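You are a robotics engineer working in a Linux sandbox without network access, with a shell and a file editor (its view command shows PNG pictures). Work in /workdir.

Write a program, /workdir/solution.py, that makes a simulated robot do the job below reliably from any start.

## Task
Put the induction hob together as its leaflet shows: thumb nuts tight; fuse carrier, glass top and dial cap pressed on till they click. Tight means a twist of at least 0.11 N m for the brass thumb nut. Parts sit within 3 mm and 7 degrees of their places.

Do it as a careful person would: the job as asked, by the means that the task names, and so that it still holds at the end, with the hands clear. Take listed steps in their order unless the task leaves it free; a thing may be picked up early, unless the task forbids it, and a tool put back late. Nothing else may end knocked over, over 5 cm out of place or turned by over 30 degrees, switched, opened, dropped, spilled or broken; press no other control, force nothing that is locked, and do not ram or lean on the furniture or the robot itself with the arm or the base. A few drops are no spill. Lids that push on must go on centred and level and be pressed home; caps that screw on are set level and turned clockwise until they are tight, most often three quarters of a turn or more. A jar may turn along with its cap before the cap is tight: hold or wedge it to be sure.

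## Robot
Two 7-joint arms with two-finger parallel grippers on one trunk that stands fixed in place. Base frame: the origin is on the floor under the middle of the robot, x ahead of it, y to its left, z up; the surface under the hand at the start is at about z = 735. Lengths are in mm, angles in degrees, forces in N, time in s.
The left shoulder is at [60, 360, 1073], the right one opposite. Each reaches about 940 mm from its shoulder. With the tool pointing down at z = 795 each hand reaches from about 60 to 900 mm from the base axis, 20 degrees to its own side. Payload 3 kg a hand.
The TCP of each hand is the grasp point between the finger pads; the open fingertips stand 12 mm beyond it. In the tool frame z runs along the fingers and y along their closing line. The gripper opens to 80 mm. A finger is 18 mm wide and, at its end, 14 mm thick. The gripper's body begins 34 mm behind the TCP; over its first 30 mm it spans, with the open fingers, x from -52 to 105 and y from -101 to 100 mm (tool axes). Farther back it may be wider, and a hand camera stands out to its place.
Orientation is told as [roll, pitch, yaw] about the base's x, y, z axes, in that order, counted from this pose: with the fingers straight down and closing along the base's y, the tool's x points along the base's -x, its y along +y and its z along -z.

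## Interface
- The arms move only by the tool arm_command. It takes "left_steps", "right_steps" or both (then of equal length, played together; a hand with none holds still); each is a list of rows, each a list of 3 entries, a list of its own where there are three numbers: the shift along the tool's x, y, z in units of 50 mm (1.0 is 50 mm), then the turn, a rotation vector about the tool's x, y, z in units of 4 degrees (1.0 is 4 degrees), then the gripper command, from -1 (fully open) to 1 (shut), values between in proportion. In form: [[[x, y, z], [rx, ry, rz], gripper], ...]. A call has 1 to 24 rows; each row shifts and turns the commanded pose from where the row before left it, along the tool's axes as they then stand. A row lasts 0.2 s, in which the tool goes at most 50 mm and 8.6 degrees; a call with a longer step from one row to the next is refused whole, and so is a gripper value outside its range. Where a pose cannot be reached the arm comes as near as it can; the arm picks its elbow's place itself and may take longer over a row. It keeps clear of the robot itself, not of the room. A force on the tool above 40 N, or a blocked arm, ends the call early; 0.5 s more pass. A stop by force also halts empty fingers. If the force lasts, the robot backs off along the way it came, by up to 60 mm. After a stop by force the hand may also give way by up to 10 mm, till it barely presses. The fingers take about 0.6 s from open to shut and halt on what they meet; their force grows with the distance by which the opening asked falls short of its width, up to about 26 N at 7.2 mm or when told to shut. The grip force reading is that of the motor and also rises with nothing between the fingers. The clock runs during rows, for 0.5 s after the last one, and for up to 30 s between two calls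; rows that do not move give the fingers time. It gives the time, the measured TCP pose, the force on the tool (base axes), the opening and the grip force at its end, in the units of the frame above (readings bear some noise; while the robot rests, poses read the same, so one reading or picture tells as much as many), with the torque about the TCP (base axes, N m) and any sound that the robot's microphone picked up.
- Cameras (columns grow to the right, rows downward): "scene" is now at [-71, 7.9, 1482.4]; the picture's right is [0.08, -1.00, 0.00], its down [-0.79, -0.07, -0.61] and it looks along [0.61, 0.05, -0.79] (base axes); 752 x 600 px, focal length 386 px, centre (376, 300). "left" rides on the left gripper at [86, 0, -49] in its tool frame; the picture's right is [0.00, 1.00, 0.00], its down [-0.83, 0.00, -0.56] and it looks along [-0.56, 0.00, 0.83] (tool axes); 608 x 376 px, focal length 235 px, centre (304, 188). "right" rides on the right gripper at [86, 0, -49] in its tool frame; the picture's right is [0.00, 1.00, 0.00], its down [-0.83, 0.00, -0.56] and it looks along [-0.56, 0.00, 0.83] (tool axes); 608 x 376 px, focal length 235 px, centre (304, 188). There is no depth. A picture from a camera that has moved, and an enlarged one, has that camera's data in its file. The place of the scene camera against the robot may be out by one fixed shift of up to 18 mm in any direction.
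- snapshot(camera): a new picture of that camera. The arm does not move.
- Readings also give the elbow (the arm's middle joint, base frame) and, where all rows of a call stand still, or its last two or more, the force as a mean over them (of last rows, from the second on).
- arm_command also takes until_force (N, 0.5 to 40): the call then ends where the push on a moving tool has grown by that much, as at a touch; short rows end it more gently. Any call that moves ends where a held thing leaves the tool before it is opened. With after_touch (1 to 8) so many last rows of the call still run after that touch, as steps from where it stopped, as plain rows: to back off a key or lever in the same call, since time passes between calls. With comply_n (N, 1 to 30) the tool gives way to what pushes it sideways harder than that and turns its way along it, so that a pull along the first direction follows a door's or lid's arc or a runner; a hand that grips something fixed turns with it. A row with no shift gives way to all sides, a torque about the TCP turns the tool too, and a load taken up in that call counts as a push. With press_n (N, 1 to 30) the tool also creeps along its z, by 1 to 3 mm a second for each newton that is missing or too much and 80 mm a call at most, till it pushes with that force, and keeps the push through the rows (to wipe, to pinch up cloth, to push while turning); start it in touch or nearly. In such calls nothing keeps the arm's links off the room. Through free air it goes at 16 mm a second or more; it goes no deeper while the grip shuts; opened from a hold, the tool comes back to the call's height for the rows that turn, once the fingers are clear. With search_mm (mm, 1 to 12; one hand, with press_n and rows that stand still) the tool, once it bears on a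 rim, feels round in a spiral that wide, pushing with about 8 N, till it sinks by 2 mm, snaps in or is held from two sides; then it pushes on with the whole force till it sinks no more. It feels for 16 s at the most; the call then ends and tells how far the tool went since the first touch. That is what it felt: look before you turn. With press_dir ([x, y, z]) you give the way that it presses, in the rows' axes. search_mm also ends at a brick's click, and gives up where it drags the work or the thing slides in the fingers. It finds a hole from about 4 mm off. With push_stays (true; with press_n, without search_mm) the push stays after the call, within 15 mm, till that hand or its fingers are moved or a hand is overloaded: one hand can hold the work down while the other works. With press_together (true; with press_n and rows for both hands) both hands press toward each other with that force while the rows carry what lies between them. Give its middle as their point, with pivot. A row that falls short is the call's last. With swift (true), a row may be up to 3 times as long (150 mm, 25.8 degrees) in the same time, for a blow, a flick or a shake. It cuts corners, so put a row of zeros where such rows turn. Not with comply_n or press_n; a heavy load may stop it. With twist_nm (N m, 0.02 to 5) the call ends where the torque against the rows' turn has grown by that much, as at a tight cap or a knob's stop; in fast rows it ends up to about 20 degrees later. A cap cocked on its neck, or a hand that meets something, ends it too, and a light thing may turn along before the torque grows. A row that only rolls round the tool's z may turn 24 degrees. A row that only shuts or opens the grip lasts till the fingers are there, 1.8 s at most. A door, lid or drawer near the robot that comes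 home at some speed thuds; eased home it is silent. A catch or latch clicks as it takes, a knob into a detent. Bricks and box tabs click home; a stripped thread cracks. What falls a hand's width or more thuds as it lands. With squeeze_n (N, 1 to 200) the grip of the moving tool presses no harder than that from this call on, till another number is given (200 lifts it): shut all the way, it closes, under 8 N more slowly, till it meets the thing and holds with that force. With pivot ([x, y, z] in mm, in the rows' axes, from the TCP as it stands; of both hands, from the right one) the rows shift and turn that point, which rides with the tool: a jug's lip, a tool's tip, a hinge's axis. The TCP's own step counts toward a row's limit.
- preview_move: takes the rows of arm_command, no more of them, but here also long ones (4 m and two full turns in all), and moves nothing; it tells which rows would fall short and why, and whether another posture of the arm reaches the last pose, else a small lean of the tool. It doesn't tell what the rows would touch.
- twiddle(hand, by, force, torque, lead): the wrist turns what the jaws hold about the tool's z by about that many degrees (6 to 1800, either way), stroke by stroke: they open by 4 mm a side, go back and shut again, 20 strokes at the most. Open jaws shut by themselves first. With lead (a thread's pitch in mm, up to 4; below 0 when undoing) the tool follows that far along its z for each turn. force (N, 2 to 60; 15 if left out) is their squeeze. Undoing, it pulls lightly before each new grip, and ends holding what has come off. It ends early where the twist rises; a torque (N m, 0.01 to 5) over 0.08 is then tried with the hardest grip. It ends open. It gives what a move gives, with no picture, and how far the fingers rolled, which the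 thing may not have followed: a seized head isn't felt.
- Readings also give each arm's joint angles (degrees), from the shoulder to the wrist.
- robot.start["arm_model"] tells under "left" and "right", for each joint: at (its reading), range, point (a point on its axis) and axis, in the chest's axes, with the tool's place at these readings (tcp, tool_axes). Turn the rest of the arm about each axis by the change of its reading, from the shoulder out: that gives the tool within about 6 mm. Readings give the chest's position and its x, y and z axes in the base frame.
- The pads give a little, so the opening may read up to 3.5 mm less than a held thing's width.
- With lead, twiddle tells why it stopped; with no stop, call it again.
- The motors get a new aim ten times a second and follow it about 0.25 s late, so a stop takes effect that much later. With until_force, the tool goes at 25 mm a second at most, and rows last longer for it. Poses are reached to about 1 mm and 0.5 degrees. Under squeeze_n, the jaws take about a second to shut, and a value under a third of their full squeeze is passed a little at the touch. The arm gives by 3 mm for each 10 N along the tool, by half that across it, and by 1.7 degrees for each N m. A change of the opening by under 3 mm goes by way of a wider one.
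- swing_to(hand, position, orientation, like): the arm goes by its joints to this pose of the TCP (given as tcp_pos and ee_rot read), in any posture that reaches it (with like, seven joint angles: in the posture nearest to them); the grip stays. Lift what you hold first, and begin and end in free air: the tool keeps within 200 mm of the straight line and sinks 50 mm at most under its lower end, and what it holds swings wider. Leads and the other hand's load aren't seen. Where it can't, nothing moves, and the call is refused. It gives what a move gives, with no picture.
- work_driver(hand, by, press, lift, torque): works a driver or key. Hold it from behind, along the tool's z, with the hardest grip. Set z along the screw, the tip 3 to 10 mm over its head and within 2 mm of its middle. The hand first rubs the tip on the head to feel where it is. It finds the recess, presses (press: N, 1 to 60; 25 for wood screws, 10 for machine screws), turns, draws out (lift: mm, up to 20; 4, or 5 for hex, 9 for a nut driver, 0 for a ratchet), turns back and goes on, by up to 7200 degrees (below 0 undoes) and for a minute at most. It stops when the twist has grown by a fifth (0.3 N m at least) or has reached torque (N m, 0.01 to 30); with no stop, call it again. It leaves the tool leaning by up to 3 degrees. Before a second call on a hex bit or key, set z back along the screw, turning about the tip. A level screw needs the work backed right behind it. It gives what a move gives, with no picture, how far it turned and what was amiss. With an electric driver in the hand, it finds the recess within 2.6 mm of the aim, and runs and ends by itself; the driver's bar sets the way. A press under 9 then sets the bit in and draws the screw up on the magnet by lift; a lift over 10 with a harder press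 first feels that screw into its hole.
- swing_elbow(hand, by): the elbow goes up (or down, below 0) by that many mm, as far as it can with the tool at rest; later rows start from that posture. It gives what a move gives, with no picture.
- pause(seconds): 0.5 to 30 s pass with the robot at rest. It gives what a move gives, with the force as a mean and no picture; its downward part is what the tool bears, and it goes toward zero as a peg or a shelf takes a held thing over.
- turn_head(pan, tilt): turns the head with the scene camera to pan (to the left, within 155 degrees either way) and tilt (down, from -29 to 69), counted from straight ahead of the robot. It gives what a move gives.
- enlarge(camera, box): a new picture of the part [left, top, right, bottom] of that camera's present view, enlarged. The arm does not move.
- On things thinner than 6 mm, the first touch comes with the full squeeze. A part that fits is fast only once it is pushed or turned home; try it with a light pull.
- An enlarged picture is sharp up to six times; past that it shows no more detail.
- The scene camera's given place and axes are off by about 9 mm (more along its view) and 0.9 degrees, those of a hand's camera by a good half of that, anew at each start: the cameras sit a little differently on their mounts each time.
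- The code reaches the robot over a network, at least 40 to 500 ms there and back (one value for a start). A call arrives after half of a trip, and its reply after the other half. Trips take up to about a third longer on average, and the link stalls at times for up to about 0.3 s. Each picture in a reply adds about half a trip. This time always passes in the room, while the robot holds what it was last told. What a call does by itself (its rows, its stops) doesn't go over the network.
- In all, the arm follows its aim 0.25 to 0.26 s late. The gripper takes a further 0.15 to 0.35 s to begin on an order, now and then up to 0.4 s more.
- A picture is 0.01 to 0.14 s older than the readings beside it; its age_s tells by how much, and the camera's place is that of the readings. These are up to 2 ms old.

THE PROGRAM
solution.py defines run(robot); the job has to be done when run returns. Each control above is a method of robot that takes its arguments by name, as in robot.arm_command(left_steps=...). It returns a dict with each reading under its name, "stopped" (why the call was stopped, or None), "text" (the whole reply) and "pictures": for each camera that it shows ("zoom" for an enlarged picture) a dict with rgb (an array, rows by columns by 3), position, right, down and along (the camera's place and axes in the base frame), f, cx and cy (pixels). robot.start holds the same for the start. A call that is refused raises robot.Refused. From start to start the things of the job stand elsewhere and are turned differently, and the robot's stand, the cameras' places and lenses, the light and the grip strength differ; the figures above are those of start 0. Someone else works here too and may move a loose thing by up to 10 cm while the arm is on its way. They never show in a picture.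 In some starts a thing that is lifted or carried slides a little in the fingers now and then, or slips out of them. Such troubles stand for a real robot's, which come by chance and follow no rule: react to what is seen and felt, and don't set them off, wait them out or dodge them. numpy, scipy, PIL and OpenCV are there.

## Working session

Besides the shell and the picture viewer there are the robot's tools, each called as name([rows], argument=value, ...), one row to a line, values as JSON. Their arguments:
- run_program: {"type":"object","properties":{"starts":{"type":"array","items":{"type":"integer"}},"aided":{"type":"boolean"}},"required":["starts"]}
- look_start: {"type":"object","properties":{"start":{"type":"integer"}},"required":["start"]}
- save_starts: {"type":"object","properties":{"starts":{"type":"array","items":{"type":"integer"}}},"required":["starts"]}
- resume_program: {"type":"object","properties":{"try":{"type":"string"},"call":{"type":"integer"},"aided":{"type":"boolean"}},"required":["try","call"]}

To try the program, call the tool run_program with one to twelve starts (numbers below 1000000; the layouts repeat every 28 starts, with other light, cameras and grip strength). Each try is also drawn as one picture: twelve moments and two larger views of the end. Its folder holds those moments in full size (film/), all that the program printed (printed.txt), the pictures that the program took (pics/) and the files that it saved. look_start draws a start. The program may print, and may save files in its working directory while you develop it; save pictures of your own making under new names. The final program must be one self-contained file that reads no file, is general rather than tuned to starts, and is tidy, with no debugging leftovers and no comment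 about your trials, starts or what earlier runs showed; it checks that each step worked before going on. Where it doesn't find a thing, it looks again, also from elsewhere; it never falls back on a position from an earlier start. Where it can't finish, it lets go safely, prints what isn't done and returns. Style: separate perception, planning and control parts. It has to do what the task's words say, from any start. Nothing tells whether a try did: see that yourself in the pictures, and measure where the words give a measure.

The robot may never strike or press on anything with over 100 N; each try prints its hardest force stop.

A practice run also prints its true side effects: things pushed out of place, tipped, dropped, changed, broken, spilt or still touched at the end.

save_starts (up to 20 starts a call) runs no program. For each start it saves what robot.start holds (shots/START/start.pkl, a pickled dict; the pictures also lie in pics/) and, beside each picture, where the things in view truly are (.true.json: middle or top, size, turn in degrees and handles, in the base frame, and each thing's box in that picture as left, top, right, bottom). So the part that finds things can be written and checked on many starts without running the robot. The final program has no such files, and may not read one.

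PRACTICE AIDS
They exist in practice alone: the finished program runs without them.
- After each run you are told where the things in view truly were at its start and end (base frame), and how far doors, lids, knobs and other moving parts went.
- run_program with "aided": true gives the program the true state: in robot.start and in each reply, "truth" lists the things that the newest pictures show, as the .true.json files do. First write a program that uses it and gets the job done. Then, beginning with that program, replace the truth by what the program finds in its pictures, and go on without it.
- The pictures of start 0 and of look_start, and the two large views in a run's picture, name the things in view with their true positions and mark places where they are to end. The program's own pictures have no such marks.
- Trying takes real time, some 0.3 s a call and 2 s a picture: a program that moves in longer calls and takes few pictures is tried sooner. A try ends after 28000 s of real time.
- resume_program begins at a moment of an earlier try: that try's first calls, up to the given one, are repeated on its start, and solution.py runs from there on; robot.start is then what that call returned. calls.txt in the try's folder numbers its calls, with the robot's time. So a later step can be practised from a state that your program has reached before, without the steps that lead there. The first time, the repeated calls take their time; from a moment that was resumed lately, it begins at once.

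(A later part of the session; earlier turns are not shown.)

```bash
cd /workdir && cat src/g_relief.py; sed -n 95,200p src/d_vision.py
```

```text
class Relief:
    """A height map of the table and all that stands on it, with copies grown by the safety margins.

    What lies round the table is not known: the hands stay high there, and never pass its far edge.
    Cover is the height up to which things not yet seen may stand on it.
    """
    MARGINS = (1, 3, 6, 14)
    OVERHANG = 160

    def __init__(self, table, bodies, cover=0.0):
        self.table, self.bodies = table, list(bodies)
        half = table.half + self.OVERHANG + 20
        self.to_cells = pose_of((*half, 0)) @ inverse(table.pose)
        self.tenths = np.full(np.int32(2 * half), 20000, np.int16)
        self._fill(table.outline(200, far=-5), table.z + max(cover, 110))
        self._fill(table.outline(self.OVERHANG, far=-5), table.z + cover)
        for top, points in sorted((prism for body in bodies for prism in self._prisms(body)), key=lambda p: p[0]):
            self._fill(points, top)
        self._grown = {0: self.tenths}

    @staticmethod
    def _prisms(body):
        for solid in body.shape.bulk:
            corners = apply(body.pose, solid.corners)
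            if np.ptp(corners[:, 2]) < 60 or solid.round:
                yield corners[:, 2].max(), corners
            else:
                points = apply(body.pose, np.vstack([solid.corners, solid.edges(2.0)[0]]))
                for z in np.arange(corners[:, 2].min(), corners[:, 2].max(), 4):
                    yield z + 4, points[np.abs(points[:, 2] - z - 2) < 3.5]

    def _fill(self, points, top):
        fill(self.tenths, apply(self.to_cells, points)[:, 1::-1], round(10 * (top - self.table.z)))

    def height(self, points, margin):
        if margin not in self._grown:
            kernel = cv2.getStructuringElement(cv2.MORPH_ELLIPSE if margin < 8 else cv2.MORPH_RECT, (2 * margin + 1,) * 2)
            self._grown[margin] = cv2.dilate(self.tenths, kernel)
        cells = np.clip(np.round(apply(self.to_cells, points)[..., :2]).astype(int), 0, np.subtract(self.tenths.shape, 1))
        return self.table.z + self._grown[margin][cells[..., 0], cells[..., 1]] / 10

    def headroom(self, points, margin):
        return float((points[:, 2] - self.height(points, margin)).min())

    def room(self, points, below=0.5):
        """The widest margin that the points keep to all sides; 0 where they would touch."""
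        kept = 0
        for margin in self.MARGINS:
            if self.headroom(points, margin) < below:
                break
            kept = margin
        return kept


def arm_points(tool, posture, rolled=0):
    """Points under the wrist and the forearm, which bulges along the wrist's axis; the wrist may be rolled round the tool."""
    wrist = apply(tool @ flat_pose(0, 0, 0, rolled) @ inverse(tool), posture.wrist)
    flange, bulge = apply(tool, (0, 0, -150)), 80 * unit(np.cross(tool[:3, 2], wrist - tool[:3, 3]))
    forearm = np.linspace(wrist, posture.elbow, 6)
    centres = np.vstack([flange, apply(tool, (0, 0, -207)), forearm, forearm[:2] + bulge, forearm[:2] - bulge])
    ball = np.array([heading(a) * np.cos(dip) - np.sin(dip) * UP for a in range(0, 360, 30) for dip in (0, 0.8)] + [-UP])
    return (centres[:, None] + 62 * ball).reshape(-1, 3)


@dataclass
class Stance:
    """A hand at a pose that it reaches without touching anything, and what that costs in risk."""
    tool: np.ndarray
    posture: Posture
    cost: float


def stance(reach, tool, opening, relief):
    """Judges a pose of a hand, for which the arm may pick a somewhat other posture; None where it is not possible."""
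    span = reach.span(tool[:3, 3])
    near = min(span + 85, reach.span(apply(tool, (0, 0, -207))))
    if near < 288 or span > 915 or any(distance(tool, bar) < 50 and angle_between(tool, bar) < 25 for bar in reach.barred):
        return None
    room = relief.room(apply(tool, hand_points(round(opening))))
    posture = reach.solve(tool) if room else None
    if posture is None or posture.slack < 2:
        return None
    rolls, least = ((-22, 22), -22) if posture.joints[5] > 8 else ((-60, -30, 30, 60), 0)
    planned, *others = (relief.headroom(arm_points(tool, posture, rolled), 14) for rolled in (0, *rolls))
    if planned < 0 or min(others) < least:
        return None
    return Stance(tool, posture, posture.strain + 2.0 / room + max(0.0, 340 - near) / 30 + max(0.0, 15 - min(others)) / 25)


def arms_apart(one, other):
    lines = [np.vstack([np.linspace(s.tool[:3, 3], s.posture.wrist, 4), np.linspace(s.posture.wrist, s.posture.elbow, 6)])
             for s in (one, other)]
    return np.linalg.norm(lines[0][:, None] - lines[1], axis=-1).min() > 190


CRADLE_OPENING = 50
RIMS = {"glass": 31.0, "base": 44.0}


def cradle(half, corner, rotation, height):
    """The tool's pose, in a box's frame, at which its open pads straddle a corner down to that height."""
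    pads = sorted((np.array(list(itertools.product((-9, 9), (side * CRADLE_OPENING / 2,), (-6.2, 11.8)))) @ rotation.T
                   for side in (1, -1)), key=lambda pad: -corner[0] * pad[:, 0].mean())
    x, y = (corner[k] * (half[k] - (corner[k] * pads[k][:, k]).min()) for k in (0, 1))
    tips = [pads[k][(corner[k] * pads[k][:, k] + 0.01 * pads[k][:, 2]).argmin(), 2] for k in (0, 1)]
    return pose_of((x, y, height - np.mean(tips)), rotation)


def plan_cradles(reaches, kind, poses, relief):
    """The cheapest two grips, at opposite corners, that hold the glass or the base at all the poses: (cost, grips) or None."""
    half, rim = SHAPES[kind].high, RIMS[kind]

    def options(reach, corner):
        corners = [apply(pose, np.multiply(corner + (0,), half)) for pose in poses]
        farthest = int(np.argmax([reach.span(point) for point in corners]))
        if reach.span(corners[farthest]) > 895:
            return None
        outward = bearing(corners[farthest] - reach.shoulder) - yaw_of(poses[farthest])
        inward = bearing(corner) + 180
        found = []
        ways = (outward, outward + wrap(inward - outward) / 2)
        for depth, camera, lean, towards in itertools.product((20, 11.5), (0, 180), (0, 9, 18, 27), ways):
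            cost = lean / 25 + camera / 120 + (20 - depth) / 10
            if any(option[0] < cost + 0.4 for option in found):
                continue
            off = np.radians(towards - inward)
            if (lean == 0 and towards != outward) or lean * abs(np.sin(off)) > 15 or lean * np.cos(off) < -7:
                continue
            leaning = turn("z", towards) @ turn("y", -lean) @ turn("z", -towards)
            grip = cradle(half, corner, leaning @ turn("z", inward + camera) @ TOOL_DOWN, rim - depth)
            stances = []
            for pose in poses:
                wide = stance(reach, shifted(pose @ grip, -6 * pose[:3, :3] @ heading(inward)), CRADLE_OPENING, relief)
                tight = wide and reach.solve(pose @ grip)
                if not tight or tight.slack < 4:
                    break
                stances.append(replace(wide, cost=wide.cost + max(0.0, tight.strain - wide.posture.strain)))
            else:
                if np.ptp([s.posture.joints[6] for s in stances]) < 170:
                    found.append((max(s.cost for s in stances) + cost, grip, stances))
        return min(found, key=lambda option: option[0], default=None)

    plans = []
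    for corner in itertools.product((1, -1), repeat=2):
        left = options(reaches[0], corner)
        right = left and options(reaches[1], (-corner[0], -corner[1]))
        if right and all(map(arms_apart, left[2], right[2])):
            plans.append((left[0] + right[0], (left[1], right[1])))
    return min(plans, key=lambda plan: plan[0], default=None)
    """The visible edge points of a body in one picture, each with the picture's edges across it."""

    def __init__(self, body, picture, others, reach):
        self.body, self.picture = body, picture
        local, tangent, weight, owner = body.shape.outline(apply(inverse(body.pose), picture.eye))
        points = apply(body.pose, local)
        pixels = picture.project(points)
        along = picture.project(apply(body.pose, local + 0.1 * tangent)) - pixels
        self.whole = weight.sum()
        depth = apply(inverse(picture.pose), points)[:, 2]
        scale = np.maximum(depth, 1.0) / picture.focal
        slant = np.linalg.norm(along, axis=1) * scale / 0.1
        seen = picture.shows(points, [b for b in others if b is not body]) & (slant > 0.25)
        self.local, self.pixels, self.scale, self.owner = local[seen], pixels[seen], scale[seen], owner[seen]
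        self.weight = weight[seen] * np.minimum(slant[seen], 1.0)
        self.tangent = unit(along[seen])
        self.normal = self.tangent[:, ::-1] * (1, -1)
        self.offsets, self.strength = self._find(reach) if seen.any() else (np.zeros((0, 1)), np.zeros((0, 1)))

    def _find(self, reach):
        span = int(np.ceil(reach / np.median(self.scale))) + 3
        steps = np.arange(-span, span + 1.0)
        grid = self.pixels[:, None] + steps[:, None] * self.normal[:, None]
        gx, gy = (sum(sample(image, grid + t * self.tangent[:, None]) for t in (-1.5, 0, 1.5)) / 3
                  for image in self.picture.slopes)
        across, along = (np.sqrt(((gx * way[:, :1, None] + gy * way[:, 1:, None]) ** 2).mean(2))
                         for way in (self.normal, self.tangent))
        before, here, after = across[:, :-2], across[:, 1:-1], across[:, 2:]
        peak = (here >= before) & (here > after) & (here > 0.9) & (along[:, 1:-1] < 0.55 * here)
        fine = 0.5 * (before - after) / np.minimum(before - 2 * here + after, -1e-6)
        return steps[1:-1] + np.where(peak, fine, 0), np.where(peak, here / (here + 4.0), 0)

    def misses(self, reach):
        """For each point: how far the likeliest edge is off (mm), and how much that counts."""
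        moved = ((self.picture.project(apply(self.body.pose, self.local)) - self.pixels) * self.normal).sum(1)
        miss = (self.offsets - moved[:, None]) * self.scale[:, None]
        width = np.maximum(0.6 * reach, 0.9 * self.scale)[:, None]
        liking = self.strength * np.exp(-0.5 * (miss / width) ** 2)
        rows, best = np.arange(len(miss)), liking.argmax(1)
        return miss[rows, best], liking[rows, best]

    def jacobians(self):
        """Change of the misses with a small shift and turn of the body, and of the camera."""
        camera = self.picture.pose
        world = apply(self.body.pose, self.local)
        seen = apply(inverse(camera), world)
        by_seen = np.c_[self.normal, -(self.normal * seen[:, :2]).sum(1) / seen[:, 2]]
        by_world = by_seen @ camera[:3, :3].T
        return (np.c_[by_world, np.cross(world - self.body.pose[:3, 3], by_world)],
                -np.c_[by_seen, np.cross(seen, by_seen)])


@dataclass
class Belief:
    """What is known of a pose before the fit: its spread (mm, degrees) along and about given axes."""
    spread: tuple
    axes: np.ndarray = field(default_factory=lambda: np.eye(3))

    @property
    def root(self):
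        spread = np.array(self.spread, float) * np.repeat([1, np.pi / 180], 3)
        return np.kron(np.eye(2), self.axes.T) / spread[:, None]


LYING = Belief((20, 20, 0.05, 0.03, 0.03, 20))
PROPPED = Belief((20, 20, 20, 20, 20, 20))
NUDGED = Belief((4, 4, 0.02, 0.01, 0.01, 3))
SEATED = Belief((0.7, 0.7, 0.02, 0.01, 0.01, 0.5))
FIXED = Belief((0.01,) * 6)
MOUNTED = Belief((5, 5, 8, 0.6, 0.6, 0.6))


@dataclass
class Support:
    """How much of a body's outline is in view, and the share of that which the pictures bear out."""
    seen: float
    borne: float


def fit(beliefs, pictures, others=(), reaches=(2.0, 1.0, 0.5, 0.35), mounts=(), mounted=MOUNTED):
    """Moves the bodies (and the given camera mounts) till their edges lie on those of the pictures."""
    bodies = list(beliefs)
    slot = {item: slice(6 * k, 6 * k + 6) for k, item in enumerate([*bodies, *mounts])}
    first = {body: body.pose for body in bodies}
    others = [*bodies, *(b for b in others if b not in beliefs)]
    for reach in reaches:
        matches = [EdgeMatch(b, p, others, 1.5 * reach) for b in bodies for p in pictures]
        for _ in range(4):
            normal, pull = np.zeros((6 * len(slot),) * 2), np.zeros(6 * len(slot))
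            for match in matches:
                miss, liking = match.misses(reach)
                rows = np.zeros((len(miss), len(pull)))
                rows[:, slot[match.body]], by_camera = match.jacobians()
                if match.picture.mount in slot:
                    rows[:, slot[match.picture.mount]] = by_camera
                weight = liking * match.weight / (0.3 ** 2 + match.scale ** 2)
                normal += rows.T @ (rows * weight[:, None])
                pull += rows.T @ (weight * miss)
            for item, at in slot.items():
                now, then, root = ((item.pose, first[item], beliefs[item].root) if item in beliefs
                                   else (item.offset, np.eye(4), mounted.root))
                strayed = np.r_[now[:3, 3] - then[:3, 3], to_rotvec(now[:3, :3] @ then[:3, :3].T)]
                normal[at, at] += root.T @ root
                pull[at] -= root.T @ root @ strayed
                if item in beliefs and SYMMETRY.get(item.kind) == 0:
                    normal[at, at][3:, 3:] += 1e8 * np.outer(now[:3, 2], now[:3, 2])
```

```bash
cd /workdir && sed -n 1,75p src/c_models.py; grep -E "END|TROUBLE|GIVE|Error|find_again ->" runs/028_start58/log.txt | head -40; ls runs/028_start58 | grep -v "^f[0-9]" | head -50
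```

```text
COIL_AT = np.array([-28.0, 0.0])
EARS = (25.0, 180.0, -70.0)
STUDS = [COIL_AT + 92 * heading(angle)[:2] for angle in EARS]


def base_solids():
    wall = dict(tone="dark", bevel=0.8)
    solids = [box(-146, 146, -108, 108, 4, 7, **wall),
              box(-146, 146, -108, -105, 7, 44, **wall), box(143, 146, -105, 105, 7, 44, **wall),
              box(-146, 56.8, 105, 108, 7, 44, **wall), box(83.2, 146, 105, 108, 7, 44, **wall),
              box(56.8, 83.2, 105, 108, 7, 16, **wall),
              box(-146, -143, -105, -90.2, 7, 44, **wall), box(-146, -143, -19.8, 105, 7, 44, **wall),
              box(-146, -143, -90.2, -19.8, 7, 11.5, **wall),
              rod(0, 0, 60, 0, 4, "dark"), rod(45, -35, 1.2, 8.5, 22, "metal"), rod(45, -35, 6, 7, 8.5, "dark"),
              disc(45, -35, 48, 19, "dark"), disc(45, -35, 45.4, 19, "dark")]
    for x, y in STUDS:
        solids += [rod(x, y, 6.2, 7, 38, "dark"), rod(x, y, 2, 38, 52, "white", 1.0)]
    for y in (-72, 60):
        solids += [box(108, 134, y - 5, y + 5, 7, 44, "dark"), rod(121, y, 2.1, 44, 52, "white", 1.5)]
    for x in (-11, 101):
        solids += [box(x - 5, x + 5, -44, -26, 7, 25.5, "dark"), rod(x, -35, 2.1, 25.5, 33.5, "white", 1.5)]
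    for x in (-44, -92):
        solids.append(rod(x, 6, 2.1, 7, 16.5, "white", 1.5))
    for x, y, pin in ((-119, 35, True), (19, 91, True), (19, 35, False), (-119, 91, False)):
        solids += [rod(x, y, 4.5, 7, 12, "dark")] + [rod(x, y, 2.1, 12, 19.3, "white", 1.5)] * pin
    return solids


def rotor_solids():
    solids = [rod(0, 0, 15, 0, 16, "grey"), disc(0, 0, 2.3, 16)]
    for k, side in itertools.product(range(7), (1, -1)):
        frame = pose_of((0, 0, 4.5), turn("z", k * 360 / 7) @ turn("x", 25) @ turn("z", 11 * side))
        solids.append(box(14, 42.5, -7 * side, 1.4 * side, -0.5, 0.5, "grey", 0, frame))
    return solids


def bracket_solids():
    return [box(-63, 63, -10, 10, 0, 4, "dark"), rod(0, 0, 17, 0, 12, "dark", 1.2), disc(0, 0, 13, 12.2, "white"),
            disc(-56, 0, 2.5, 4), disc(56, 0, 2.5, 4)]


def guide_solids():
    return [box(-36, 36, -9, 9, 0, 3, "white"), box(-36, 36, 5, 9, 3, 27, "white"),
            disc(-24, -2, 2.5, 3), disc(24, -2, 2.5, 3)]


def main_board_solids():
    return [box(-75, 75, -35, 35, 0, 2, "yellow", 0), box(-32.5, 1, -22.5, -5, 2, 23.2, "dark", 1.2),
            box(17.2, 51, 15.7, 28.2, 2, 19.5, "dark", 1.2), box(-61.7, -43.5, -20, -4, 2, 16, "wood", 1.0),
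            rod(-38, -28, 4, 2, 13, "dark"), rod(-3.6, 19.6, 11.5, 2, 9.2, "copper", 4),
            box(-58.5, -21.5, 12.4, 15.5, 2, 9, "white"), box(-58.5, -21.5, 28.5, 31.6, 2, 9, "white"),
            box(-58.5, -55.5, 15.5, 28.5, 2, 9, "white"), box(-24.5, -21.5, 15.5, 28.5, 2, 9, "white"),
            disc(69, 28, 3.1, 2), disc(-69, -28, 3.1, 2), disc(16, -12, 2.4, 2), disc(56, -12, 2.4, 2)]


def fuse_solids():
    return [box(-15, 15, -6, 6, 0, 19, "red", 0.8), patch(-10, 10, -2, 2, 19.2, "white")]


def sink_solids():
    solids = [box(-28, 28, -17, 17, 6, 11, "metal"), rod(-20, 0, 1.8, 0, 6, "metal"), rod(20, 0, 1.8, 0, 6, "metal")]
    return solids + [box(x - 1.15, x + 1.15, -17, 17, 11, 28, "metal") for x in np.linspace(-26.9, 26.9, 8)]


def grille_solids():
    return [box(-1.9, 1.9, -34.6, 34.6, 0, 24, "grey")] + [
        box(1.9 * sx, 6 * sx, 30 * sy, 40 * sy, 0, 24, "grey", 0.8) for sx in (1, -1) for sy in (1, -1)]


def inlet_solids():
    return [box(-16.6, 16.6, -11.5, 4.5, 0, 20, "grey", 0.8), box(-12.7, 12.7, 4.5, 8.3, 0, 20, "grey"),
            box(-16.6, 16.6, 8.3, 11.5, 0, 20, "grey", 0.8),
            box(-7.4, -6.6, -8.2, -3.2, 20, 21.5, "brass", 0), box(6.6, 7.4, -8.2, -3.2, 20, 21.5, "brass", 0)]

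[326 538s] TROUBLE the main board is not where it was @ run:2896 mount:3008 error:2683
[350 570s] find_again -> 534.6 -389.1 808.5 179.1 -6.4 177.7 vs truth [ -2.7   0.1 -21. ] yaw -0.3 tilt 7
[350 570s] TROUBLE the main board has fallen over and can't be set upright @ mount:3002 seat:2564 fetch:2413 set_upright:2470
[350 570s] TROUBLE the main board has fallen over and can't be set upright @ mount:3002 seat:2564 fetch:2413 set_upright:2470
[350 570s] GIVE UP g main board
[533 780s] TROUBLE no grip on the fuse leads to its place @ run:3181 run:2896 mount:3002 seat:2564 fetch:2419
[717 966s] TROUBLE no grip on the fuse leads to its place @ run:3181 run:2896 mount:3002 seat:2564 fetch:2419
[900 1149s] TROUBLE no grip on the fuse leads to its place @ run:3181 run:2896 mount:3002 seat:2564 fetch:2419
[900 1149s] GIVE UP g fuse
[1088 1358s] TROUBLE no grip on the sink leads to its place @ run:3181 run:2896 mount:3002 seat:2564 fetch:2419
[1267 1558s] TROUBLE no grip on the sink leads to its place @ run:3181 run:2896 mount:3002 seat:2564 fetch:2419
[1415 1725s] TROUBLE the sink is not where it was @ set_down:2552 bring:2539 travel:2117 play:2056 check_load:2064
[1415 1725s] GIVE UP g sink
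[1463 1795s] TROUBLE the grille does not sit right @ _run_code:88 <module>:74 run:3181 run:2896 mount:3016
[1467 1803s] TROUBLE the grille is not where it was @ mount:3002 seat:2564 fetch:2417 take:2486 confirm:2299
[1470 1808s] find_again -> 731.8 -304.4 741.0 118.1 90.0 45.0 vs truth [1.3 0.1 0. ] yaw -75.0 tilt 90
[1470 1808s] TROUBLE the grille has fallen over and can't be set upright @ mount:3002 seat:2564 fetch:2413 set_upright:2470
[1470 1808s] GIVE UP g grille
[1550 1930s] TROUBLE the coil does not sit right @ _run_code:88 <module>:74 run:3181 run:2896 mount:3016
[1666 2083s] TROUBLE the nut is not where it was @ seat:2565 bring:2539 travel:2117 play:2056 check_load:2064
[1669 2088s] find_again -> 737.1 -515.9 744.0 90.0 -0.0 -150.0 vs truth [0.1 0.3 0. ] yaw 0.0 tilt 90
[1767 2369s] TROUBLE the nut does not come tight @ <module>:74 run:3181 run:2896 mount:3006 tighten:2657
[1775 2380s] TROUBLE the nut is not where it was @ run:2896 mount:3006 tighten:2639 come_to_nut:2633
[1798 2408s] find_again -> 636.3 -308.4 806.1 89.7 -17.5 -6.5 vs truth [ 0.6 -0.4  0.2] yaw -0.5 tilt 90
[1798 2408s] TROUBLE the nut has fallen over and can't be set upright @ mount:3002 seat:2564 fetch:2413 set_upright:2470
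[1798 2408s] GIVE UP g nut
[1913 2716s] TROUBLE there is no place on the table for the base @ _run_code:88 <module>:74 run:3181 run:2896 lower_base:3036
[1914 2721s] TROUBLE there is no place on the table for the base @ _run_code:88 <module>:74 run:3181 run:2896 lower_base:3036
[1914 2721s] TROUBLE there is no place on the table for the base @ _run_code:88 <module>:74 run:3181 run:2896 lower_base:3036
[1914 2721s] GIVE UP g ()
[1917 2734s] END undone ['main board', 'fuse', 'sink', 'grille', 'nut', 'glass', 'cap']
calls.txt
film
film.png
log.txt
pics
printed.txt
replies.jsonl
s_00guid.json
s_01roto.json
s_02brac.json
s_07inle.json
s_08coil.json
s_09sens.json
s_10nut.json
s_12nut.json
s_13key .json
s_14disp.json
s_base.json
s_clear.json
s_survey.json
solution.py
```

```bash
cd /workdir && cat src/m_handle.py
```

```text
# ======================================================================================
# Control: taking, carrying and seating a part
# ======================================================================================

class Handler:
    """Moves things with one hand. Each method begins from whatever state an earlier try has left."""

    def __init__(self, crew, finder):
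        self.crew, self.scene, self.finder = crew, crew.scene, finder

    def holder(self, body):
        return next((hand for hand in self.crew.hands if hand.load is body), None)

    def fetch(self, body, goals, lean=90):
        """Gets a thing into a hand that can set it down at one of the goals, if need be by way of a free place."""
        crew, holds = self.crew, holds_of(self.crew.reaches, body.kind, lean)
        for _ in range(8):
            hand = self.holder(body)
            carry = hand and hand.grip.lean < lean + 8 and plan_carry([(hand.reach, hand.grip)], None, goals, crew.relief())
            if carry:
                return hand, carry.goal
            if not hand and fallen(body.kind, body.pose):
                self.set_upright(body)
                continue
            if not hand:
                self.make_room(body)
            if hand or not self.take(body, lambda: plan_carry(holds, body.pose, goals, crew.relief(body))):
                self.put_aside(body, onward(holds, goals, crew.relief(body)))
        raise Trouble(f"no grip on the {body.kind} leads to its place")

    def put_aside(self, body, next_holds=None, later=None):
        """Sets a thing down at a free place from where one of the next holds can take it; later is the relief to go by."""
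        crew, hand, kind = self.crew, self.holder(body), body.kind
        next_holds = holds_of(crew.reaches, kind, 10)[:40] if next_holds is None else next_holds

        def plan(holds, then, attitude=np.eye(3)):
            relief = crew.relief(body)
            return plan_staging(kind, holds, None if hand else body.pose, relief, later or relief, then, attitude)

        def plan_from_hand():
            holds, lying = [(hand.reach, hand.grip)], attitude_of(unit(nearest_up(kind, body.pose)))
            return (plan(holds, next_holds) or plan(holds, holds) or plan(holds, holds, lying)
                    or plan(holds, holds, TOOL_DOWN @ hand.hold[:3, :3]))

        def plan_from_rest():
            holds, easy = holds_of(crew.reaches, kind), holds_of(crew.reaches, kind, 19)[:40]
            carry = plan(holds, next_holds) or plan(holds, easy)
            if carry is None and body.pose[2, 3] > self.scene.table.z + 25:
                return plan(holds_with(crew.reaches, turning_grips(kind, (0, 0, 1), (0, 0, 1))), easy)
            return carry

        carry = plan_from_hand() if hand else self.take(body, plan_from_rest)
        if carry is None:
            raise NoWay(f"there is no free place for the {kind}")
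        self.set_down(self.holder(body), carry.goal)

    def make_room(self, body):
        """Moves the loose parts that keep the hands from a thing out of the way."""
        crew, scene = self.crew, self.scene

        def free(gone):
            return can_take(holds_of(crew.reaches, body.kind), body.pose, crew.relief(body, *gone))

        near = [other for other in scene.loose() if other is not body and distance(other.pose, body.pose) < 330]
        if free([]) or not free(near):
            return
        for other in sorted(near, key=lambda item: -distance(item.pose, body.pose)):
            fewer = [item for item in near if item is not other]
            near = fewer if free(fewer) else near
        for other in near:
            self.put_aside(other, later=Relief(scene.table, [*scene.bodies, Body("base", body.pose)]))

    def set_upright(self, body):
        """Turns a part that has fallen over nearer to upright."""
        if SYMMETRY.get(body.kind) == 0 and body.pose[2, 2] < -0.95:
            reach = min(self.crew.reaches, key=lambda arm: arm.span(body.centre))
            body.pose = body.pose @ flat_pose(0, 0, 0, yaw_of(body.pose) - bearing(body.centre - reach.shoulder))
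        carry = self.take(body, lambda: plan_righting(self.crew.reaches, body, self.crew.relief(body)))
        if carry is None:
            raise Trouble(f"the {body.kind} has fallen over and can't be set upright")
        self.set_down(self.holder(body), carry.goal)

    def take(self, body, plan):
        """Looks at a thing from just above, grips it and lifts it a little.

        Plan gives the carry for its present pose. That carry is the result; None if there is none.
        """
        crew = self.crew
        for _ in range(4):
            carry = plan()
            if carry is None:
                return None
            hand, planned = crew.use(carry.reach), body.pose
            hand.asked = taking(carry.reach, carry.grip, planned, crew.relief(body))[1]
            hand.travel(raised(planned @ carry.grip.entry, 70), crew.relief())
            self.finder.confirm(body, hand.pictures(body.cloud))
            taken = taking(carry.reach, carry.grip, body.pose, crew.relief(body))
            if taken and distance(planned, body.pose) < 15 and angle_between(planned, body.pose) < 12:
                self.grasp(hand, body, carry.grip, taken[1])
                return carry
        raise Trouble(f"the {body.kind} can't be gripped")

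    def grasp(self, hand, body, grip, opening):
        goal = body.pose @ grip.entry
        clear = max(8.0, body.cloud[:, 2].max() - apply(goal, (0, 0, 12))[2] + 3)
        way = unit(UP - goal[2, 1] * goal[:3, 1])
        hand.asked = opening
        hand.move(shifted(goal, (clear + 6) * way))
        hand.move(shifted(goal, clear * way))
        met = hand.feel(goal, 3, 6) or (distance(hand.tool, goal) > 1.2 and hand.feel(goal, 3, 6))
        if met and distance(hand.tool, goal) > 2.5:
            hand.fail(goal, f"met something beside the {body.kind}")
        hand.jaws(0)
        if not hand.spans(grip.handle.width):
            hand.jaws(opening)
            raise Lost(body)
        off_centre = pose_of(apply(inverse(hand.tool), goal[:3, 3]) * (1, 0, 1))
        hand.load, hand.grip, hand.hold = body, grip, off_centre @ inverse(grip.tool)
        self.scene.parents.pop(body, None)
        hand.move(raised(hand.tool, 14), step=4)
        self.see_load(hand)

    def see_load(self, hand, pictures=None):
        """Finds how the load sits in the fingers, where it may have slid."""
        body, scene = hand.load, self.scene
        pictures = pictures or hand.pictures(apply(hand.tool @ hand.hold, body.shape.hull), 3)
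        tool = pictures[0].screens[0].pose
        scene.move(body, tool @ hand.hold)
        firm, loose = (Belief(spread, tool[:3, :3]) for spread in ((1, 0.5, 1, 0.4, 1, 1), (2, 0.5, 2, 1, 3, 1)))
        borne, pose = scene.trial(body, body.pose, pictures, firm, (2, 1, 0.5, 0.3))
        best = borne
        for slide in slides():
            if best > min(0.93, body.borne - 0.05):
                break
            other = scene.trial(body, tool @ slide @ hand.hold, pictures, loose, (2.5, 1, 0.5, 0.3))
            score = other[0] - 0.03 - 0.005 * angle_between(other[1], body.pose)
            if score > best:
                best, (borne, pose) = score, other
        hand.sees_load = borne > 0.42
        if not hand.sees_load:
            return
        scene.move(body, pose)
        hand.hold, body.borne = inverse(tool) @ pose, max(borne, 0.7)
        if distance(inverse(hand.hold), hand.grip.tool) > 3 or angle_between(inverse(hand.hold), hand.grip.tool) > 6:
            hand.grip = Grip(inverse(hand.hold), hand.grip.handle)

    def bring(self, hand, pose):
        body = hand.load
        hand.travel(pose @ inverse(hand.hold), self.crew.relief(), apply(hand.hold, body.shape.cloud[::5]), body.kind == "base")

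    def let_go(self, hand, height=60):
        body, grip = hand.load, hand.grip
        self.scene.move(body, hand.tool @ hand.hold)
        hand.load = None
        hand.jaws(grip.opening(2.5, False))
        hand.rise(22, 6)
        hand.rise(height - 22)

    def set_down(self, hand, goal):
        """Carries the load to a flat place."""
        body = hand.load
        self.bring(hand, raised(goal, 24))
        self.see_load(hand)
        tool = goal @ inverse(hand.hold)
        hand.descend(raised(tool, 4 if hand.sees_load else 14), 1.0)
        hand.feel(raised(tool, -6), 1, 5 if body.kind == "base" else 3)
        self.let_go(hand)
        self.scene.settle(body, apply(goal, body.shape.hull)[:, 2].min())
        self.finder.confirm(body, hand.pictures(body.cloud))

    def seat(self, body, seat):
        """Carries a part over its seat, lines it up by sight and lowers it; gives the hand, which still holds it."""
        scene, parent = self.scene, self.scene.first(seat.parent)
        hand, goal = self.fetch(body, seat.poses(parent.pose), seat.lean)
        self.bring(hand, raised(goal, seat.entry + 22))
        for height in (22, 7):
            hand.descend(raised(goal, seat.entry + height) @ inverse(hand.hold), 2.0)
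            goal = self.line_up(hand, seat, goal)
        for miss in misses():
            hand.descend(shifted(goal, miss + (seat.entry + 1.5) * UP) @ inverse(hand.hold))
            if self.lower(hand, seat, goal):
                scene.parents[body] = parent
                return hand
            hand.rise(seat.entry + 7 - hand.height_over(goal), 4)
            goal = self.line_up(hand, seat, goal)
        hand.rise(25, 10)
        self.put_aside(body)
        raise Trouble(f"the {body.kind} does not go into its seat")

    def line_up(self, hand, seat, goal):
        """Sees the load and its seat in the same pictures, and gives the pose that it is to have."""
        body, grip = hand.load, hand.grip
        pictures = hand.pictures(np.vstack([apply(pose, body.shape.hull) for pose in (hand.tool @ hand.hold, goal)]), 12)
        self.see_load(hand, pictures)
        self.see_parent(seat, pictures)
        goal = seat.nearest(self.scene.first(seat.parent).pose, body.pose)
        if hand.grip is not grip and not setting(hand.reach, hand.grip, [goal], self.crew.relief()):
            raise Trouble(f"the {body.kind} has slid in the fingers")
        return goal

    def see_parent(self, seat, pictures):
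        parent = self.scene.first(seat.parent)
        carrier = parent if parent.kind == "glass" else self.scene.first("base")
        self.finder.follow(carrier, pictures)
        if parent is not carrier and not self.scene.refit(parent, pictures, SEATED, (1.5, 0.7, 0.4)):
            raise Lost(parent)

    def lower(self, hand, seat, goal):
        """Lowers the load into its seat, and feels for the way in if it meets the rim; whether it has gone in."""
        body, link = hand.load, self.crew.link
        for low, step, force in ((seat.entry - 3.5, 0.8, 4), (2.5, 2, 6), (-3, 1, 5)):
            if hand.height_over(goal) > low and hand.feel(raised(hand.tool, low - hand.height_over(goal)), step, force):
                break
        if hand.height_over(goal) > seat.entry - 2.5 and not link.clicked():
            hand.push(8, search_mm=3)
            if not link.clicked():
                goal = self.line_up(hand, seat, goal)
                height, aside = hand.height_over(goal), np.linalg.norm((goal - body.pose)[:2, 3])
                if height > seat.entry - 2 or (hand.sees_load and aside > (3.5 if height < 2.5 else 1.8)):
                    return False
        if seat.fastening == "click" and not link.clicked():
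            hand.push(22)
        elif not seat.fastening and hand.height_over(goal) > hand.grip.handle.short + 1.5:
            hand.push(8)
        return True

    def come_to_nut(self, body, seat, grip):
        """Shuts a hand on a nut that is already on its stud; gives that hand."""
        crew, parent = self.crew, self.scene.first(seat.parent)
        carry = plan_carry(holds_of(crew.reaches, body.kind, 0), None, seat.poses(parent.pose), crew.relief(body))
        if carry is None:
            raise NoWay(f"the {body.kind} can't be reached on its stud")
        hand = crew.use(carry.reach)
        hand.asked = grip.opening(4)
        hand.travel(raised(carry.goal @ grip.tool, 30), crew.relief())
        self.see_parent(seat, hand.pictures(body.cloud, 12))
        home = raised(seat.nearest(parent.pose, carry.goal) @ grip.tool, grip.handle.short)
        hand.move(raised(home, 16))
        hand.feel(home, 3, 6)
        hand.jaws(0)
        if not hand.spans(grip.handle.width):
            hand.jaws(grip.opening(4))
            raise Lost(body)
        return hand

    def tighten(self, body, seat, hand=None):
        """Screws a nut that sits on its stud down till it is tight; gives the hand that did it."""
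        crew, parent, grip = self.crew, self.scene.first(seat.parent), grips_of(body.kind)[0]
        hand = hand or self.come_to_nut(body, seat, grip)
        home = raised(seat.nearest(parent.pose, hand.tool @ inverse(grip.tool)) @ grip.tool, grip.handle.short)
        over, hand.load = raised(home, hand.tool[2, 3] - home[2, 3]), None
        if distance(hand.tool, over) > 1.2 or angle_between(hand.tool, over) > 2 or distance(over, home) > 6:
            hand.jaws(grip.opening(4))
            hand.move(over, step=4)
            hand.descend(home)
        hand.asked, tight = grip.opening(4), False
        for spell in range(5):
            stop = crew.link.call("twiddle", hand=hand.side, by=900, force=30, torque=1.3 * TIGHT, lead=0.25)["stopped"] or ""
            hand.move(raised(hand.tool, home[2, 3] - hand.tool[2, 3]), step=4)
            tight = bool(stop or spell > 1) and self.resists(hand, grip)
            if tight or "nothing" in stop:
                break
        hand.rise(22, 6)
        hand.rise(23)
        self.scene.move(body, seat.nearest(parent.pose, body.pose))
        if not tight:
            raise Trouble(f"the {body.kind} does not come tight")
        return hand

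    @staticmethod
    def resists(hand, grip):
        """Takes the nut that stands between the open fingers and turns it slowly; whether that needs the twist asked for."""
        hand.play([hand.row(rotvec=np.radians((0, 0, -12)))] * 2)
        hand.jaws(0)
        held = hand.spans(grip.handle.width)
        stopped = hand.play([hand.row(rotvec=np.radians((0, 0, 2.5)))] * 12, twist_nm=1.1 * TIGHT)["stopped"]
        hand.jaws(grip.opening(4))
        return held and bool(stopped)

    def error(self, body, seat, hand=None):
        """How far a part is from its seat, in mm and degrees, as that hand sees it or else as it looks from elsewhere."""
        scene, parent = self.scene, self.scene.first(seat.parent)
        released = inverse(parent.pose) @ body.pose
        scene.move(body, seat.nearest(parent.pose, body.pose))
        views = (self.crew.view(body.centre, 130 + body.shape.radius, facing=facing) for facing in (0, 90, -90))
        for viewer in filter(None, itertools.chain([hand], views)):
            pictures = viewer.pictures(body.cloud, 12)
            self.see_parent(seat, pictures)
            starts = [parent.pose @ released, raised(body.pose, seat.entry)]
            if scene.refit(body, pictures, Belief((0.7, 0.7, 4, 3, 3, 3)), least=0.5, starts=starts):
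                right = seat.nearest(parent.pose, body.pose)
                return distance(right, body.pose), angle_between(right, body.pose)
        raise Lost(body)

    def press(self, body, force, hand=None):
        """Presses on the middle of a thing's handle with shut fingers; gives the hand that did it."""
        crew = self.crew
        found = plan_press(crew.reaches, body, crew.relief(), hand and hand.tool)
        if found is None:
            raise Trouble(f"the {body.kind} can't be pressed")
        hand, tool = crew.use(found[0]), found[1]
        hand.asked = 0.0
        hand.travel(raised(tool, 30), crew.relief())
        hand.move(raised(tool, 6))
        if hand.feel(raised(tool, -8), 1, 4):
            hand.push(force)
        hand.rise(45)
        hand.jaws(60)
        return hand
```

```bash
cd /workdir && cat dev/rp.py; sed -n 120,179p src/c_models.py; grep -nE "base" runs/028_start58/log.txt | head -60
```

```text
exec(open('/workdir/dev/core.py').read())
def records(run):
    files=sorted(glob.glob(f'/workdir/runs/{run}/pics/*.png'),key=lambda f:int(os.path.basename(f).split('_')[0])); first=[f for f in files if os.path.basename(f).startswith('000_')]; files=[f for f in files if f not in first]; out=[]
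    for line in open(f'/workdir/runs/{run}/replies.jsonl'):
        try: name,k,r=json.loads(line)
        except Exception: break
        for c,p in r['pictures'].items():
            if name=='start': p['file']=f'/workdir/runs/{run}/pics/000_{c}.png'
            elif files: p['file']=files.pop(0)
        out.append((name,k,r))
    return out
def withrgb(p): return dict(p,rgb=cv2.imread(p['file'])[...,::-1].copy())
class Run:
    def __init__(self,run,state='s_survey.json'):
        self.R=records(run); self.start=self.R[0][2]; self.mounts={c:Mount() for c in('left','right','scene')}; self.shots=[]; rd=self.start; f=f'/workdir/runs/{run}/{state}'
        for n,(name,k,r) in enumerate(self.R):
            n=r.get('n',n)
            if 'left_tcp_pos' in r: rd=r
            if name in('snapshot','enlarge') and 'file' in list(r['pictures'].values())[0]: self.shots.append((n,name,k['camera'],list(r['pictures'].values())[0],rd))
        if os.path.exists(f):
            self.state=d=json.load(open(f)); self.scene=sc=Scene(Table(*map(np.array,d['table']))); sc.bodies=[Body(k,np.array(p)) for k,p,_ in d['bodies']]
            sc.parents={b:sc.bodies[r[2]] for b,r in zip(sc.bodies,d['bodies']) if r[2] is not None}
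            for c,h in zip(('left','right'),d['hands']): self.mounts[c].offset=np.array(h[0]); self.mounts[c].bias=np.array(h[1])*(int(run[:3])>23)
            self.truth=d['truth']
        self.reaches=[Reach(s,self.start['arm_model'][s],self.start['chest position']) for s in('left','right')] if 'arm_model' in self.start else None
    def pic(self,n):
        _,name,c,p,rd=next(s for s in self.shots if s[0]==n); q=Picture(withrgb(p),self.mounts[c]); q.n=n; q.cam=c; q.stated=shifted(q.stated,getattr(self.mounts[c],'bias',0*UP))
        if c!='scene': q.screens=[Body('hand',q.stated@inverse(CAMERA_IN_TOOL),hand_shape(round(rd[c+'_gripper_width'])))]
        return q
    def snaps(self): return [s[0] for s in self.shots if s[1]=='snapshot']
    def zooms(self): return [s[0] for s in self.shots if s[1]=='enlarge']
    def true(self,kind): return [t for t in self.truth if NAMES.get(t['name'])==kind]
def draw(pic,bodies,others=None):
    im=gam(pic.rgb[...,::-1],.7).copy()
    for b in bodies:
        m=EdgeMatch(b,pic,bodies if others is None else others,1.0)
        if len(m.pixels):
            for q,o in zip(m.pixels,m.misses(.7)[1]>.14): cv2.circle(im,(int(q[0]*16),int(q[1]*16)),9,(255,255,0) if o else (255,0,255),-1,cv2.LINE_AA,4)
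    cv2.putText(im,str(getattr(pic,'n','')),(4,16),0,.55,(0,255,255),1); return im
    return [box(x - 10, x + 10, -122, 122, 0, 28, "wood") for x in (-80, 80)] + [box(-70, 70, -14, 14, 0, 9, "wood")]


def leaflet_solids():
    """The leaning sheet and its foot; x runs along the lower edge and y to the back."""
    return [box(-210, 210, -1, 1, 0, 298, "print", 0, pose_of((0, -95.5, 0), turn("x", -28))),
            box(-210, 210, -90, 96.5, 0, 2, "white", 0)]


def column_solids():
    """The robot's arm up to its shoulder."""
    return [rod(0, 0, 100, 0, 420, "white")]


def ring_solids():
    """The ring printed on the glass: an edge with no other near it."""
    return [rod(-28, 0, 82.6, 30.7, 31.1, "glass")]


def gripper_solids(opening):
    """The hand in its tool frame: body, cable box, camera and its arm, then the two fingers."""
    solids = [box(-21, 21, -102, 102, -112, -35, "white"), box(-53, -21, -17, 17, -82, -43, "dark"),
              box(-17, 17, -20, 20, -31, 0, "dark", frame=pose_of((86, 0, -54), turn("y", -34))),
              box(20, 85, -8, 8, -100, -68, "dark")]
    for side in (1, -1):
        inner = side * opening / 2
        slant = pose_of((0, inner + side * 10.5, -6), turn("x", side * 31))
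        solids += [box(-9, 9, inner, inner + side * 14, -6, 12.2, "dark"),
                   box(-10, 10, -4, 4, -22, 0, "white", frame=slant),
                   box(-10.5, 10.5, inner + side * 10, inner + side * 27, -35, -23, "white")]
    return solids


SHAPES = {name: Shape(build(), step) for name, build, step in (
    ("base", base_solids, 3.0), ("rotor", rotor_solids, 2.0), ("bracket", bracket_solids, 2.0),
    ("guide", guide_solids, 1.6), ("main board", main_board_solids, 2.0), ("fuse", fuse_solids, 1.0),
    ("sink", sink_solids, 2.0), ("grille", grille_solids, 1.5), ("inlet", inlet_solids, 1.0),
    ("coil", coil_solids, 3.0), ("sensor", sensor_solids, 1.0), ("nut", nut_solids, 0.8),
    ("key board", key_board_solids, 2.0), ("display", display_solids, 1.2), ("glass", glass_solids, 4.0),
    ("cap", cap_solids, 1.2), ("rack", rack_solids, 3.0),
    ("rest", rest_solids, 4.0), ("leaflet", leaflet_solids, 8.0), ("column", column_solids, 30.0),
    ("ring", ring_solids, 4.0))}

# The least turn about its upright axis that leaves a thing as it was; 0 for round things.
SYMMETRY = {"rotor": 360 / 7, "bracket": 180, "fuse": 180, "sink": 180, "grille": 180, "display": 180, "rest": 180,
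            "sensor": 0, "nut": 0, "cap": 0}


@functools.lru_cache(maxsize=None)
def hand_shape(opening):
    return Shape(gripper_solids(opening)[4:], 2.0)


@functools.lru_cache(maxsize=None)
def hand_points(opening):
    """Points over the hand: dense on the fingers, sparse on the rest."""
    clouds = [np.vstack([solid.corners, solid.edges(step)[0], solid.skin(step)[0]])
              for solid in gripper_solids(opening) for step in [3.0 if solid.half.max() < 15 else 7.0]]
    points = np.vstack(clouds)
    return points[points[:, 2] > -100]
2:[14 20s]   recognise base 4 views: base 0.65 @834,-300
62:[139 246s]   fit base 0.82 d 0.4 0.0 0.2 0.0 0.0 -0.1
63:[139 246s]   fit base 0.81 d -0.0 -0.0 0.0 -0.0 0.0 -0.0
64:[139 246s] grasp base right lean 0 skew 0 handle 2.6 open 15 vs truth [0.6 0.3 0. ] yaw 0.0 tilt 0
67:[146 256s]   held base 0.57/0.44/..21../0.57 d -0.5 0.1 0.3 -0.1 -0.5 1.0 w 2.7
68:[146 256s] set_down base 503.9 -319.5 794.0 0.0 -0.0 179.6
69:[148 264s]   held base 0.80 d 0.9 -0.4 -0.1 -0.1 0.1 1.3 w 2.7
71:[156 274s]   fit base 0.83 d 0.1 -0.4 -1.8 -0.0 -0.7 0.1
72:[156 274s]   fit base 0.54 d -0.6 0.4 -0.0 0.0 0.0 0.2
73:[156 274s] STATE base
74:[156 274s] raise_base -> None
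82:[174 296s]   fit base 0.59 d 0.3 -0.1 -0.0 -0.0 -0.0 -0.0
84:[178 300s]   fit base 0.59 d -0.6 -0.1 -0.0 -0.0 -0.0 -0.1
89:[190 314s]   fit base 0.63 d 0.3 0.2 -0.0 0.0 -0.0 0.1
95:[198 325s]   fit base 0.66 d -0.1 0.0 -0.0 0.0 -0.0 -0.0
107:[215 350s]   fit base 0.63 d 0.2 -0.2 -0.0 0.0 0.0 -0.0
109:[220 354s]   fit base 0.65 d 0.2 0.0 -0.0 0.0 0.0 -0.0
124:[245 389s]   fit base 0.68 d 0.0 0.1 -0.0 0.0 0.0 0.0
126:[249 393s]   fit base 0.60 d 0.3 0.2 -0.0 0.0 0.0 0.0
131:[261 406s]   fit base 0.66 d -0.2 -0.2 -0.0 0.0 0.0 -0.0
144:[278 438s]   fit base 0.39/0.39/..5../0.47 d 3.3 4.9 -0.0 0.0 -0.0 0.5
146:[282 443s]   fit base 0.39/0.42/..5../0.53 d 4.3 -6.0 -0.0 0.0 -0.0 -2.5
150:[287 454s]   FIT-FAIL base 0.45 d -4.8 1.6 -0.0 0.0 -0.0 5.2
153:[289 458s]   FIT-FAIL base 0.41 d -8.2 0.6 -0.0 -0.0 -0.0 -0.6
157:[294 471s]   fit base 0.51/0.45/..5../0.55 d 1.2 0.1 0.0 0.0 -0.0 -0.9
160:[296 474s]   FIT-FAIL base 0.42 d -8.8 0.9 -0.0 -0.0 0.0 1.0
165:[303 498s]   fit base 0.54/0.43/..5../0.56 d 11.4 1.3 -0.0 -0.0 -0.0 -1.4
168:[305 501s]   fit base 0.49/0.39/..5../0.49 d -1.4 2.1 0.0 0.0 0.0 -0.7
172:[312 512s]   fit base 0.54/0.47/..5../0.54 d 2.5 -0.3 -0.0 -0.0 -0.0 -1.3
174:[316 518s]   fit base 0.32/0.39/..5../0.45 d -13.3 2.2 -0.0 0.0 -0.0 -1.7
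176:[319 523s]   fit base 0.69 d -8.4 -0.2 -0.0 0.0 -0.0 2.0
698:[1434 1754s]   fit base 0.70 d -0.5 1.3 -0.0 0.0 0.0 -0.7
700:[1439 1757s]   fit base 0.70 d -1.4 0.7 -0.0 0.0 -0.0 0.2
706:[1449 1769s]   fit base 0.69 d 0.7 -0.6 0.0 0.0 -0.0 0.1
708:[1452 1776s]   fit base 0.69 d 1.1 -0.3 -0.0 -0.0 -0.0 0.2
713:[1460 1788s]   fit base 0.41/0.19/..5../0.46 d 1.4 -5.6 0.0 -0.0 -0.0 -1.6
715:[1463 1795s]   fit base 0.66 d -1.4 5.5 -0.0 0.0 -0.0 1.5
734:[1488 1844s]   fit base 0.78 d 1.0 -1.1 0.0 0.0 -0.0 0.1
736:[1493 1848s]   fit base 0.84 d -1.0 0.4 -0.0 -0.0 -0.0 0.1
757:[1529 1898s]   fit base 0.63/0.42/..5../0.65 d -1.0 0.7 -0.0 0.0 0.0 -0.1
759:[1533 1903s]   fit base 0.51/0.44/..5../0.51 d 0.4 -0.0 -0.0 0.0 -0.0 0.6
764:[1543 1918s]   fit base 0.44/0.45/..5../0.51 d 6.4 -1.3 -0.0 -0.0 -0.0 -1.5
770:[1550 1930s]   FIT-FAIL base 0.50 d -6.0 1.0 -0.0 0.0 -0.0 1.1
781:[1568 1958s]   fit base 0.59 d -5.3 -1.3 0.0 0.0 0.0 0.3
783:[1572 1962s]   FIT-FAIL base 0.49 d 2.9 -1.3 -0.0 -0.0 -0.0 -0.8
788:[1583 1976s]   fit base 0.60 d 0.6 -0.2 -0.0 0.0 -0.0 -0.2
794:[1590 1986s]   fit base 0.58 d -0.8 0.4 -0.0 0.0 -0.0 0.1
805:[1605 2004s]   fit base 0.65 d -0.8 0.4 -0.0 0.0 0.0 0.0
808:[1610 2008s]   fit base 0.63 d 1.4 -2.0 -0.0 0.0 0.0 0.7
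864:[1707 2136s]   fit base 0.77 d -0.0 1.3 -0.0 0.0 -0.0 -0.7
874:[1732 2308s]   fit base 0.73 d 1.5 1.1 -0.0 0.0 -0.0 -0.4
886:[1748 2328s]   fit base 0.69 d 2.5 -3.5 -0.0 -0.0 -0.0 -0.0
888:[1753 2332s]   FIT-FAIL base 0.51 d -1.3 -1.2 -0.0 -0.0 -0.0 -1.5
896:[1771 2373s]   fit base 0.75 d 0.5 3.4 -0.0 0.0 -0.0 0.8
911:[1813 2429s]   fit base 0.65 d 1.0 -0.7 -0.0 0.0 0.0 -0.1
913:[1818 2433s]   fit base 0.63 d -0.3 -0.3 -0.0 0.0 0.0 -0.0
922:[1838 2610s]   fit base 0.58 d -0.1 1.4 -0.0 0.0 -0.0 -0.3
934:[1855 2642s]   fit base 0.86 d -0.3 -0.8 -0.0 0.0 0.0 0.6
969:[1913 2716s] TROUBLE there is no place on the table for the base @ _run_code:88 <module>:74 run:3181 run:2896 lower_base:3036
970:[1914 2721s] TROUBLE there is no place on the table for the base @ _run_code:88 <module>:74 run:3181 run:2896 lower_base:3036
```

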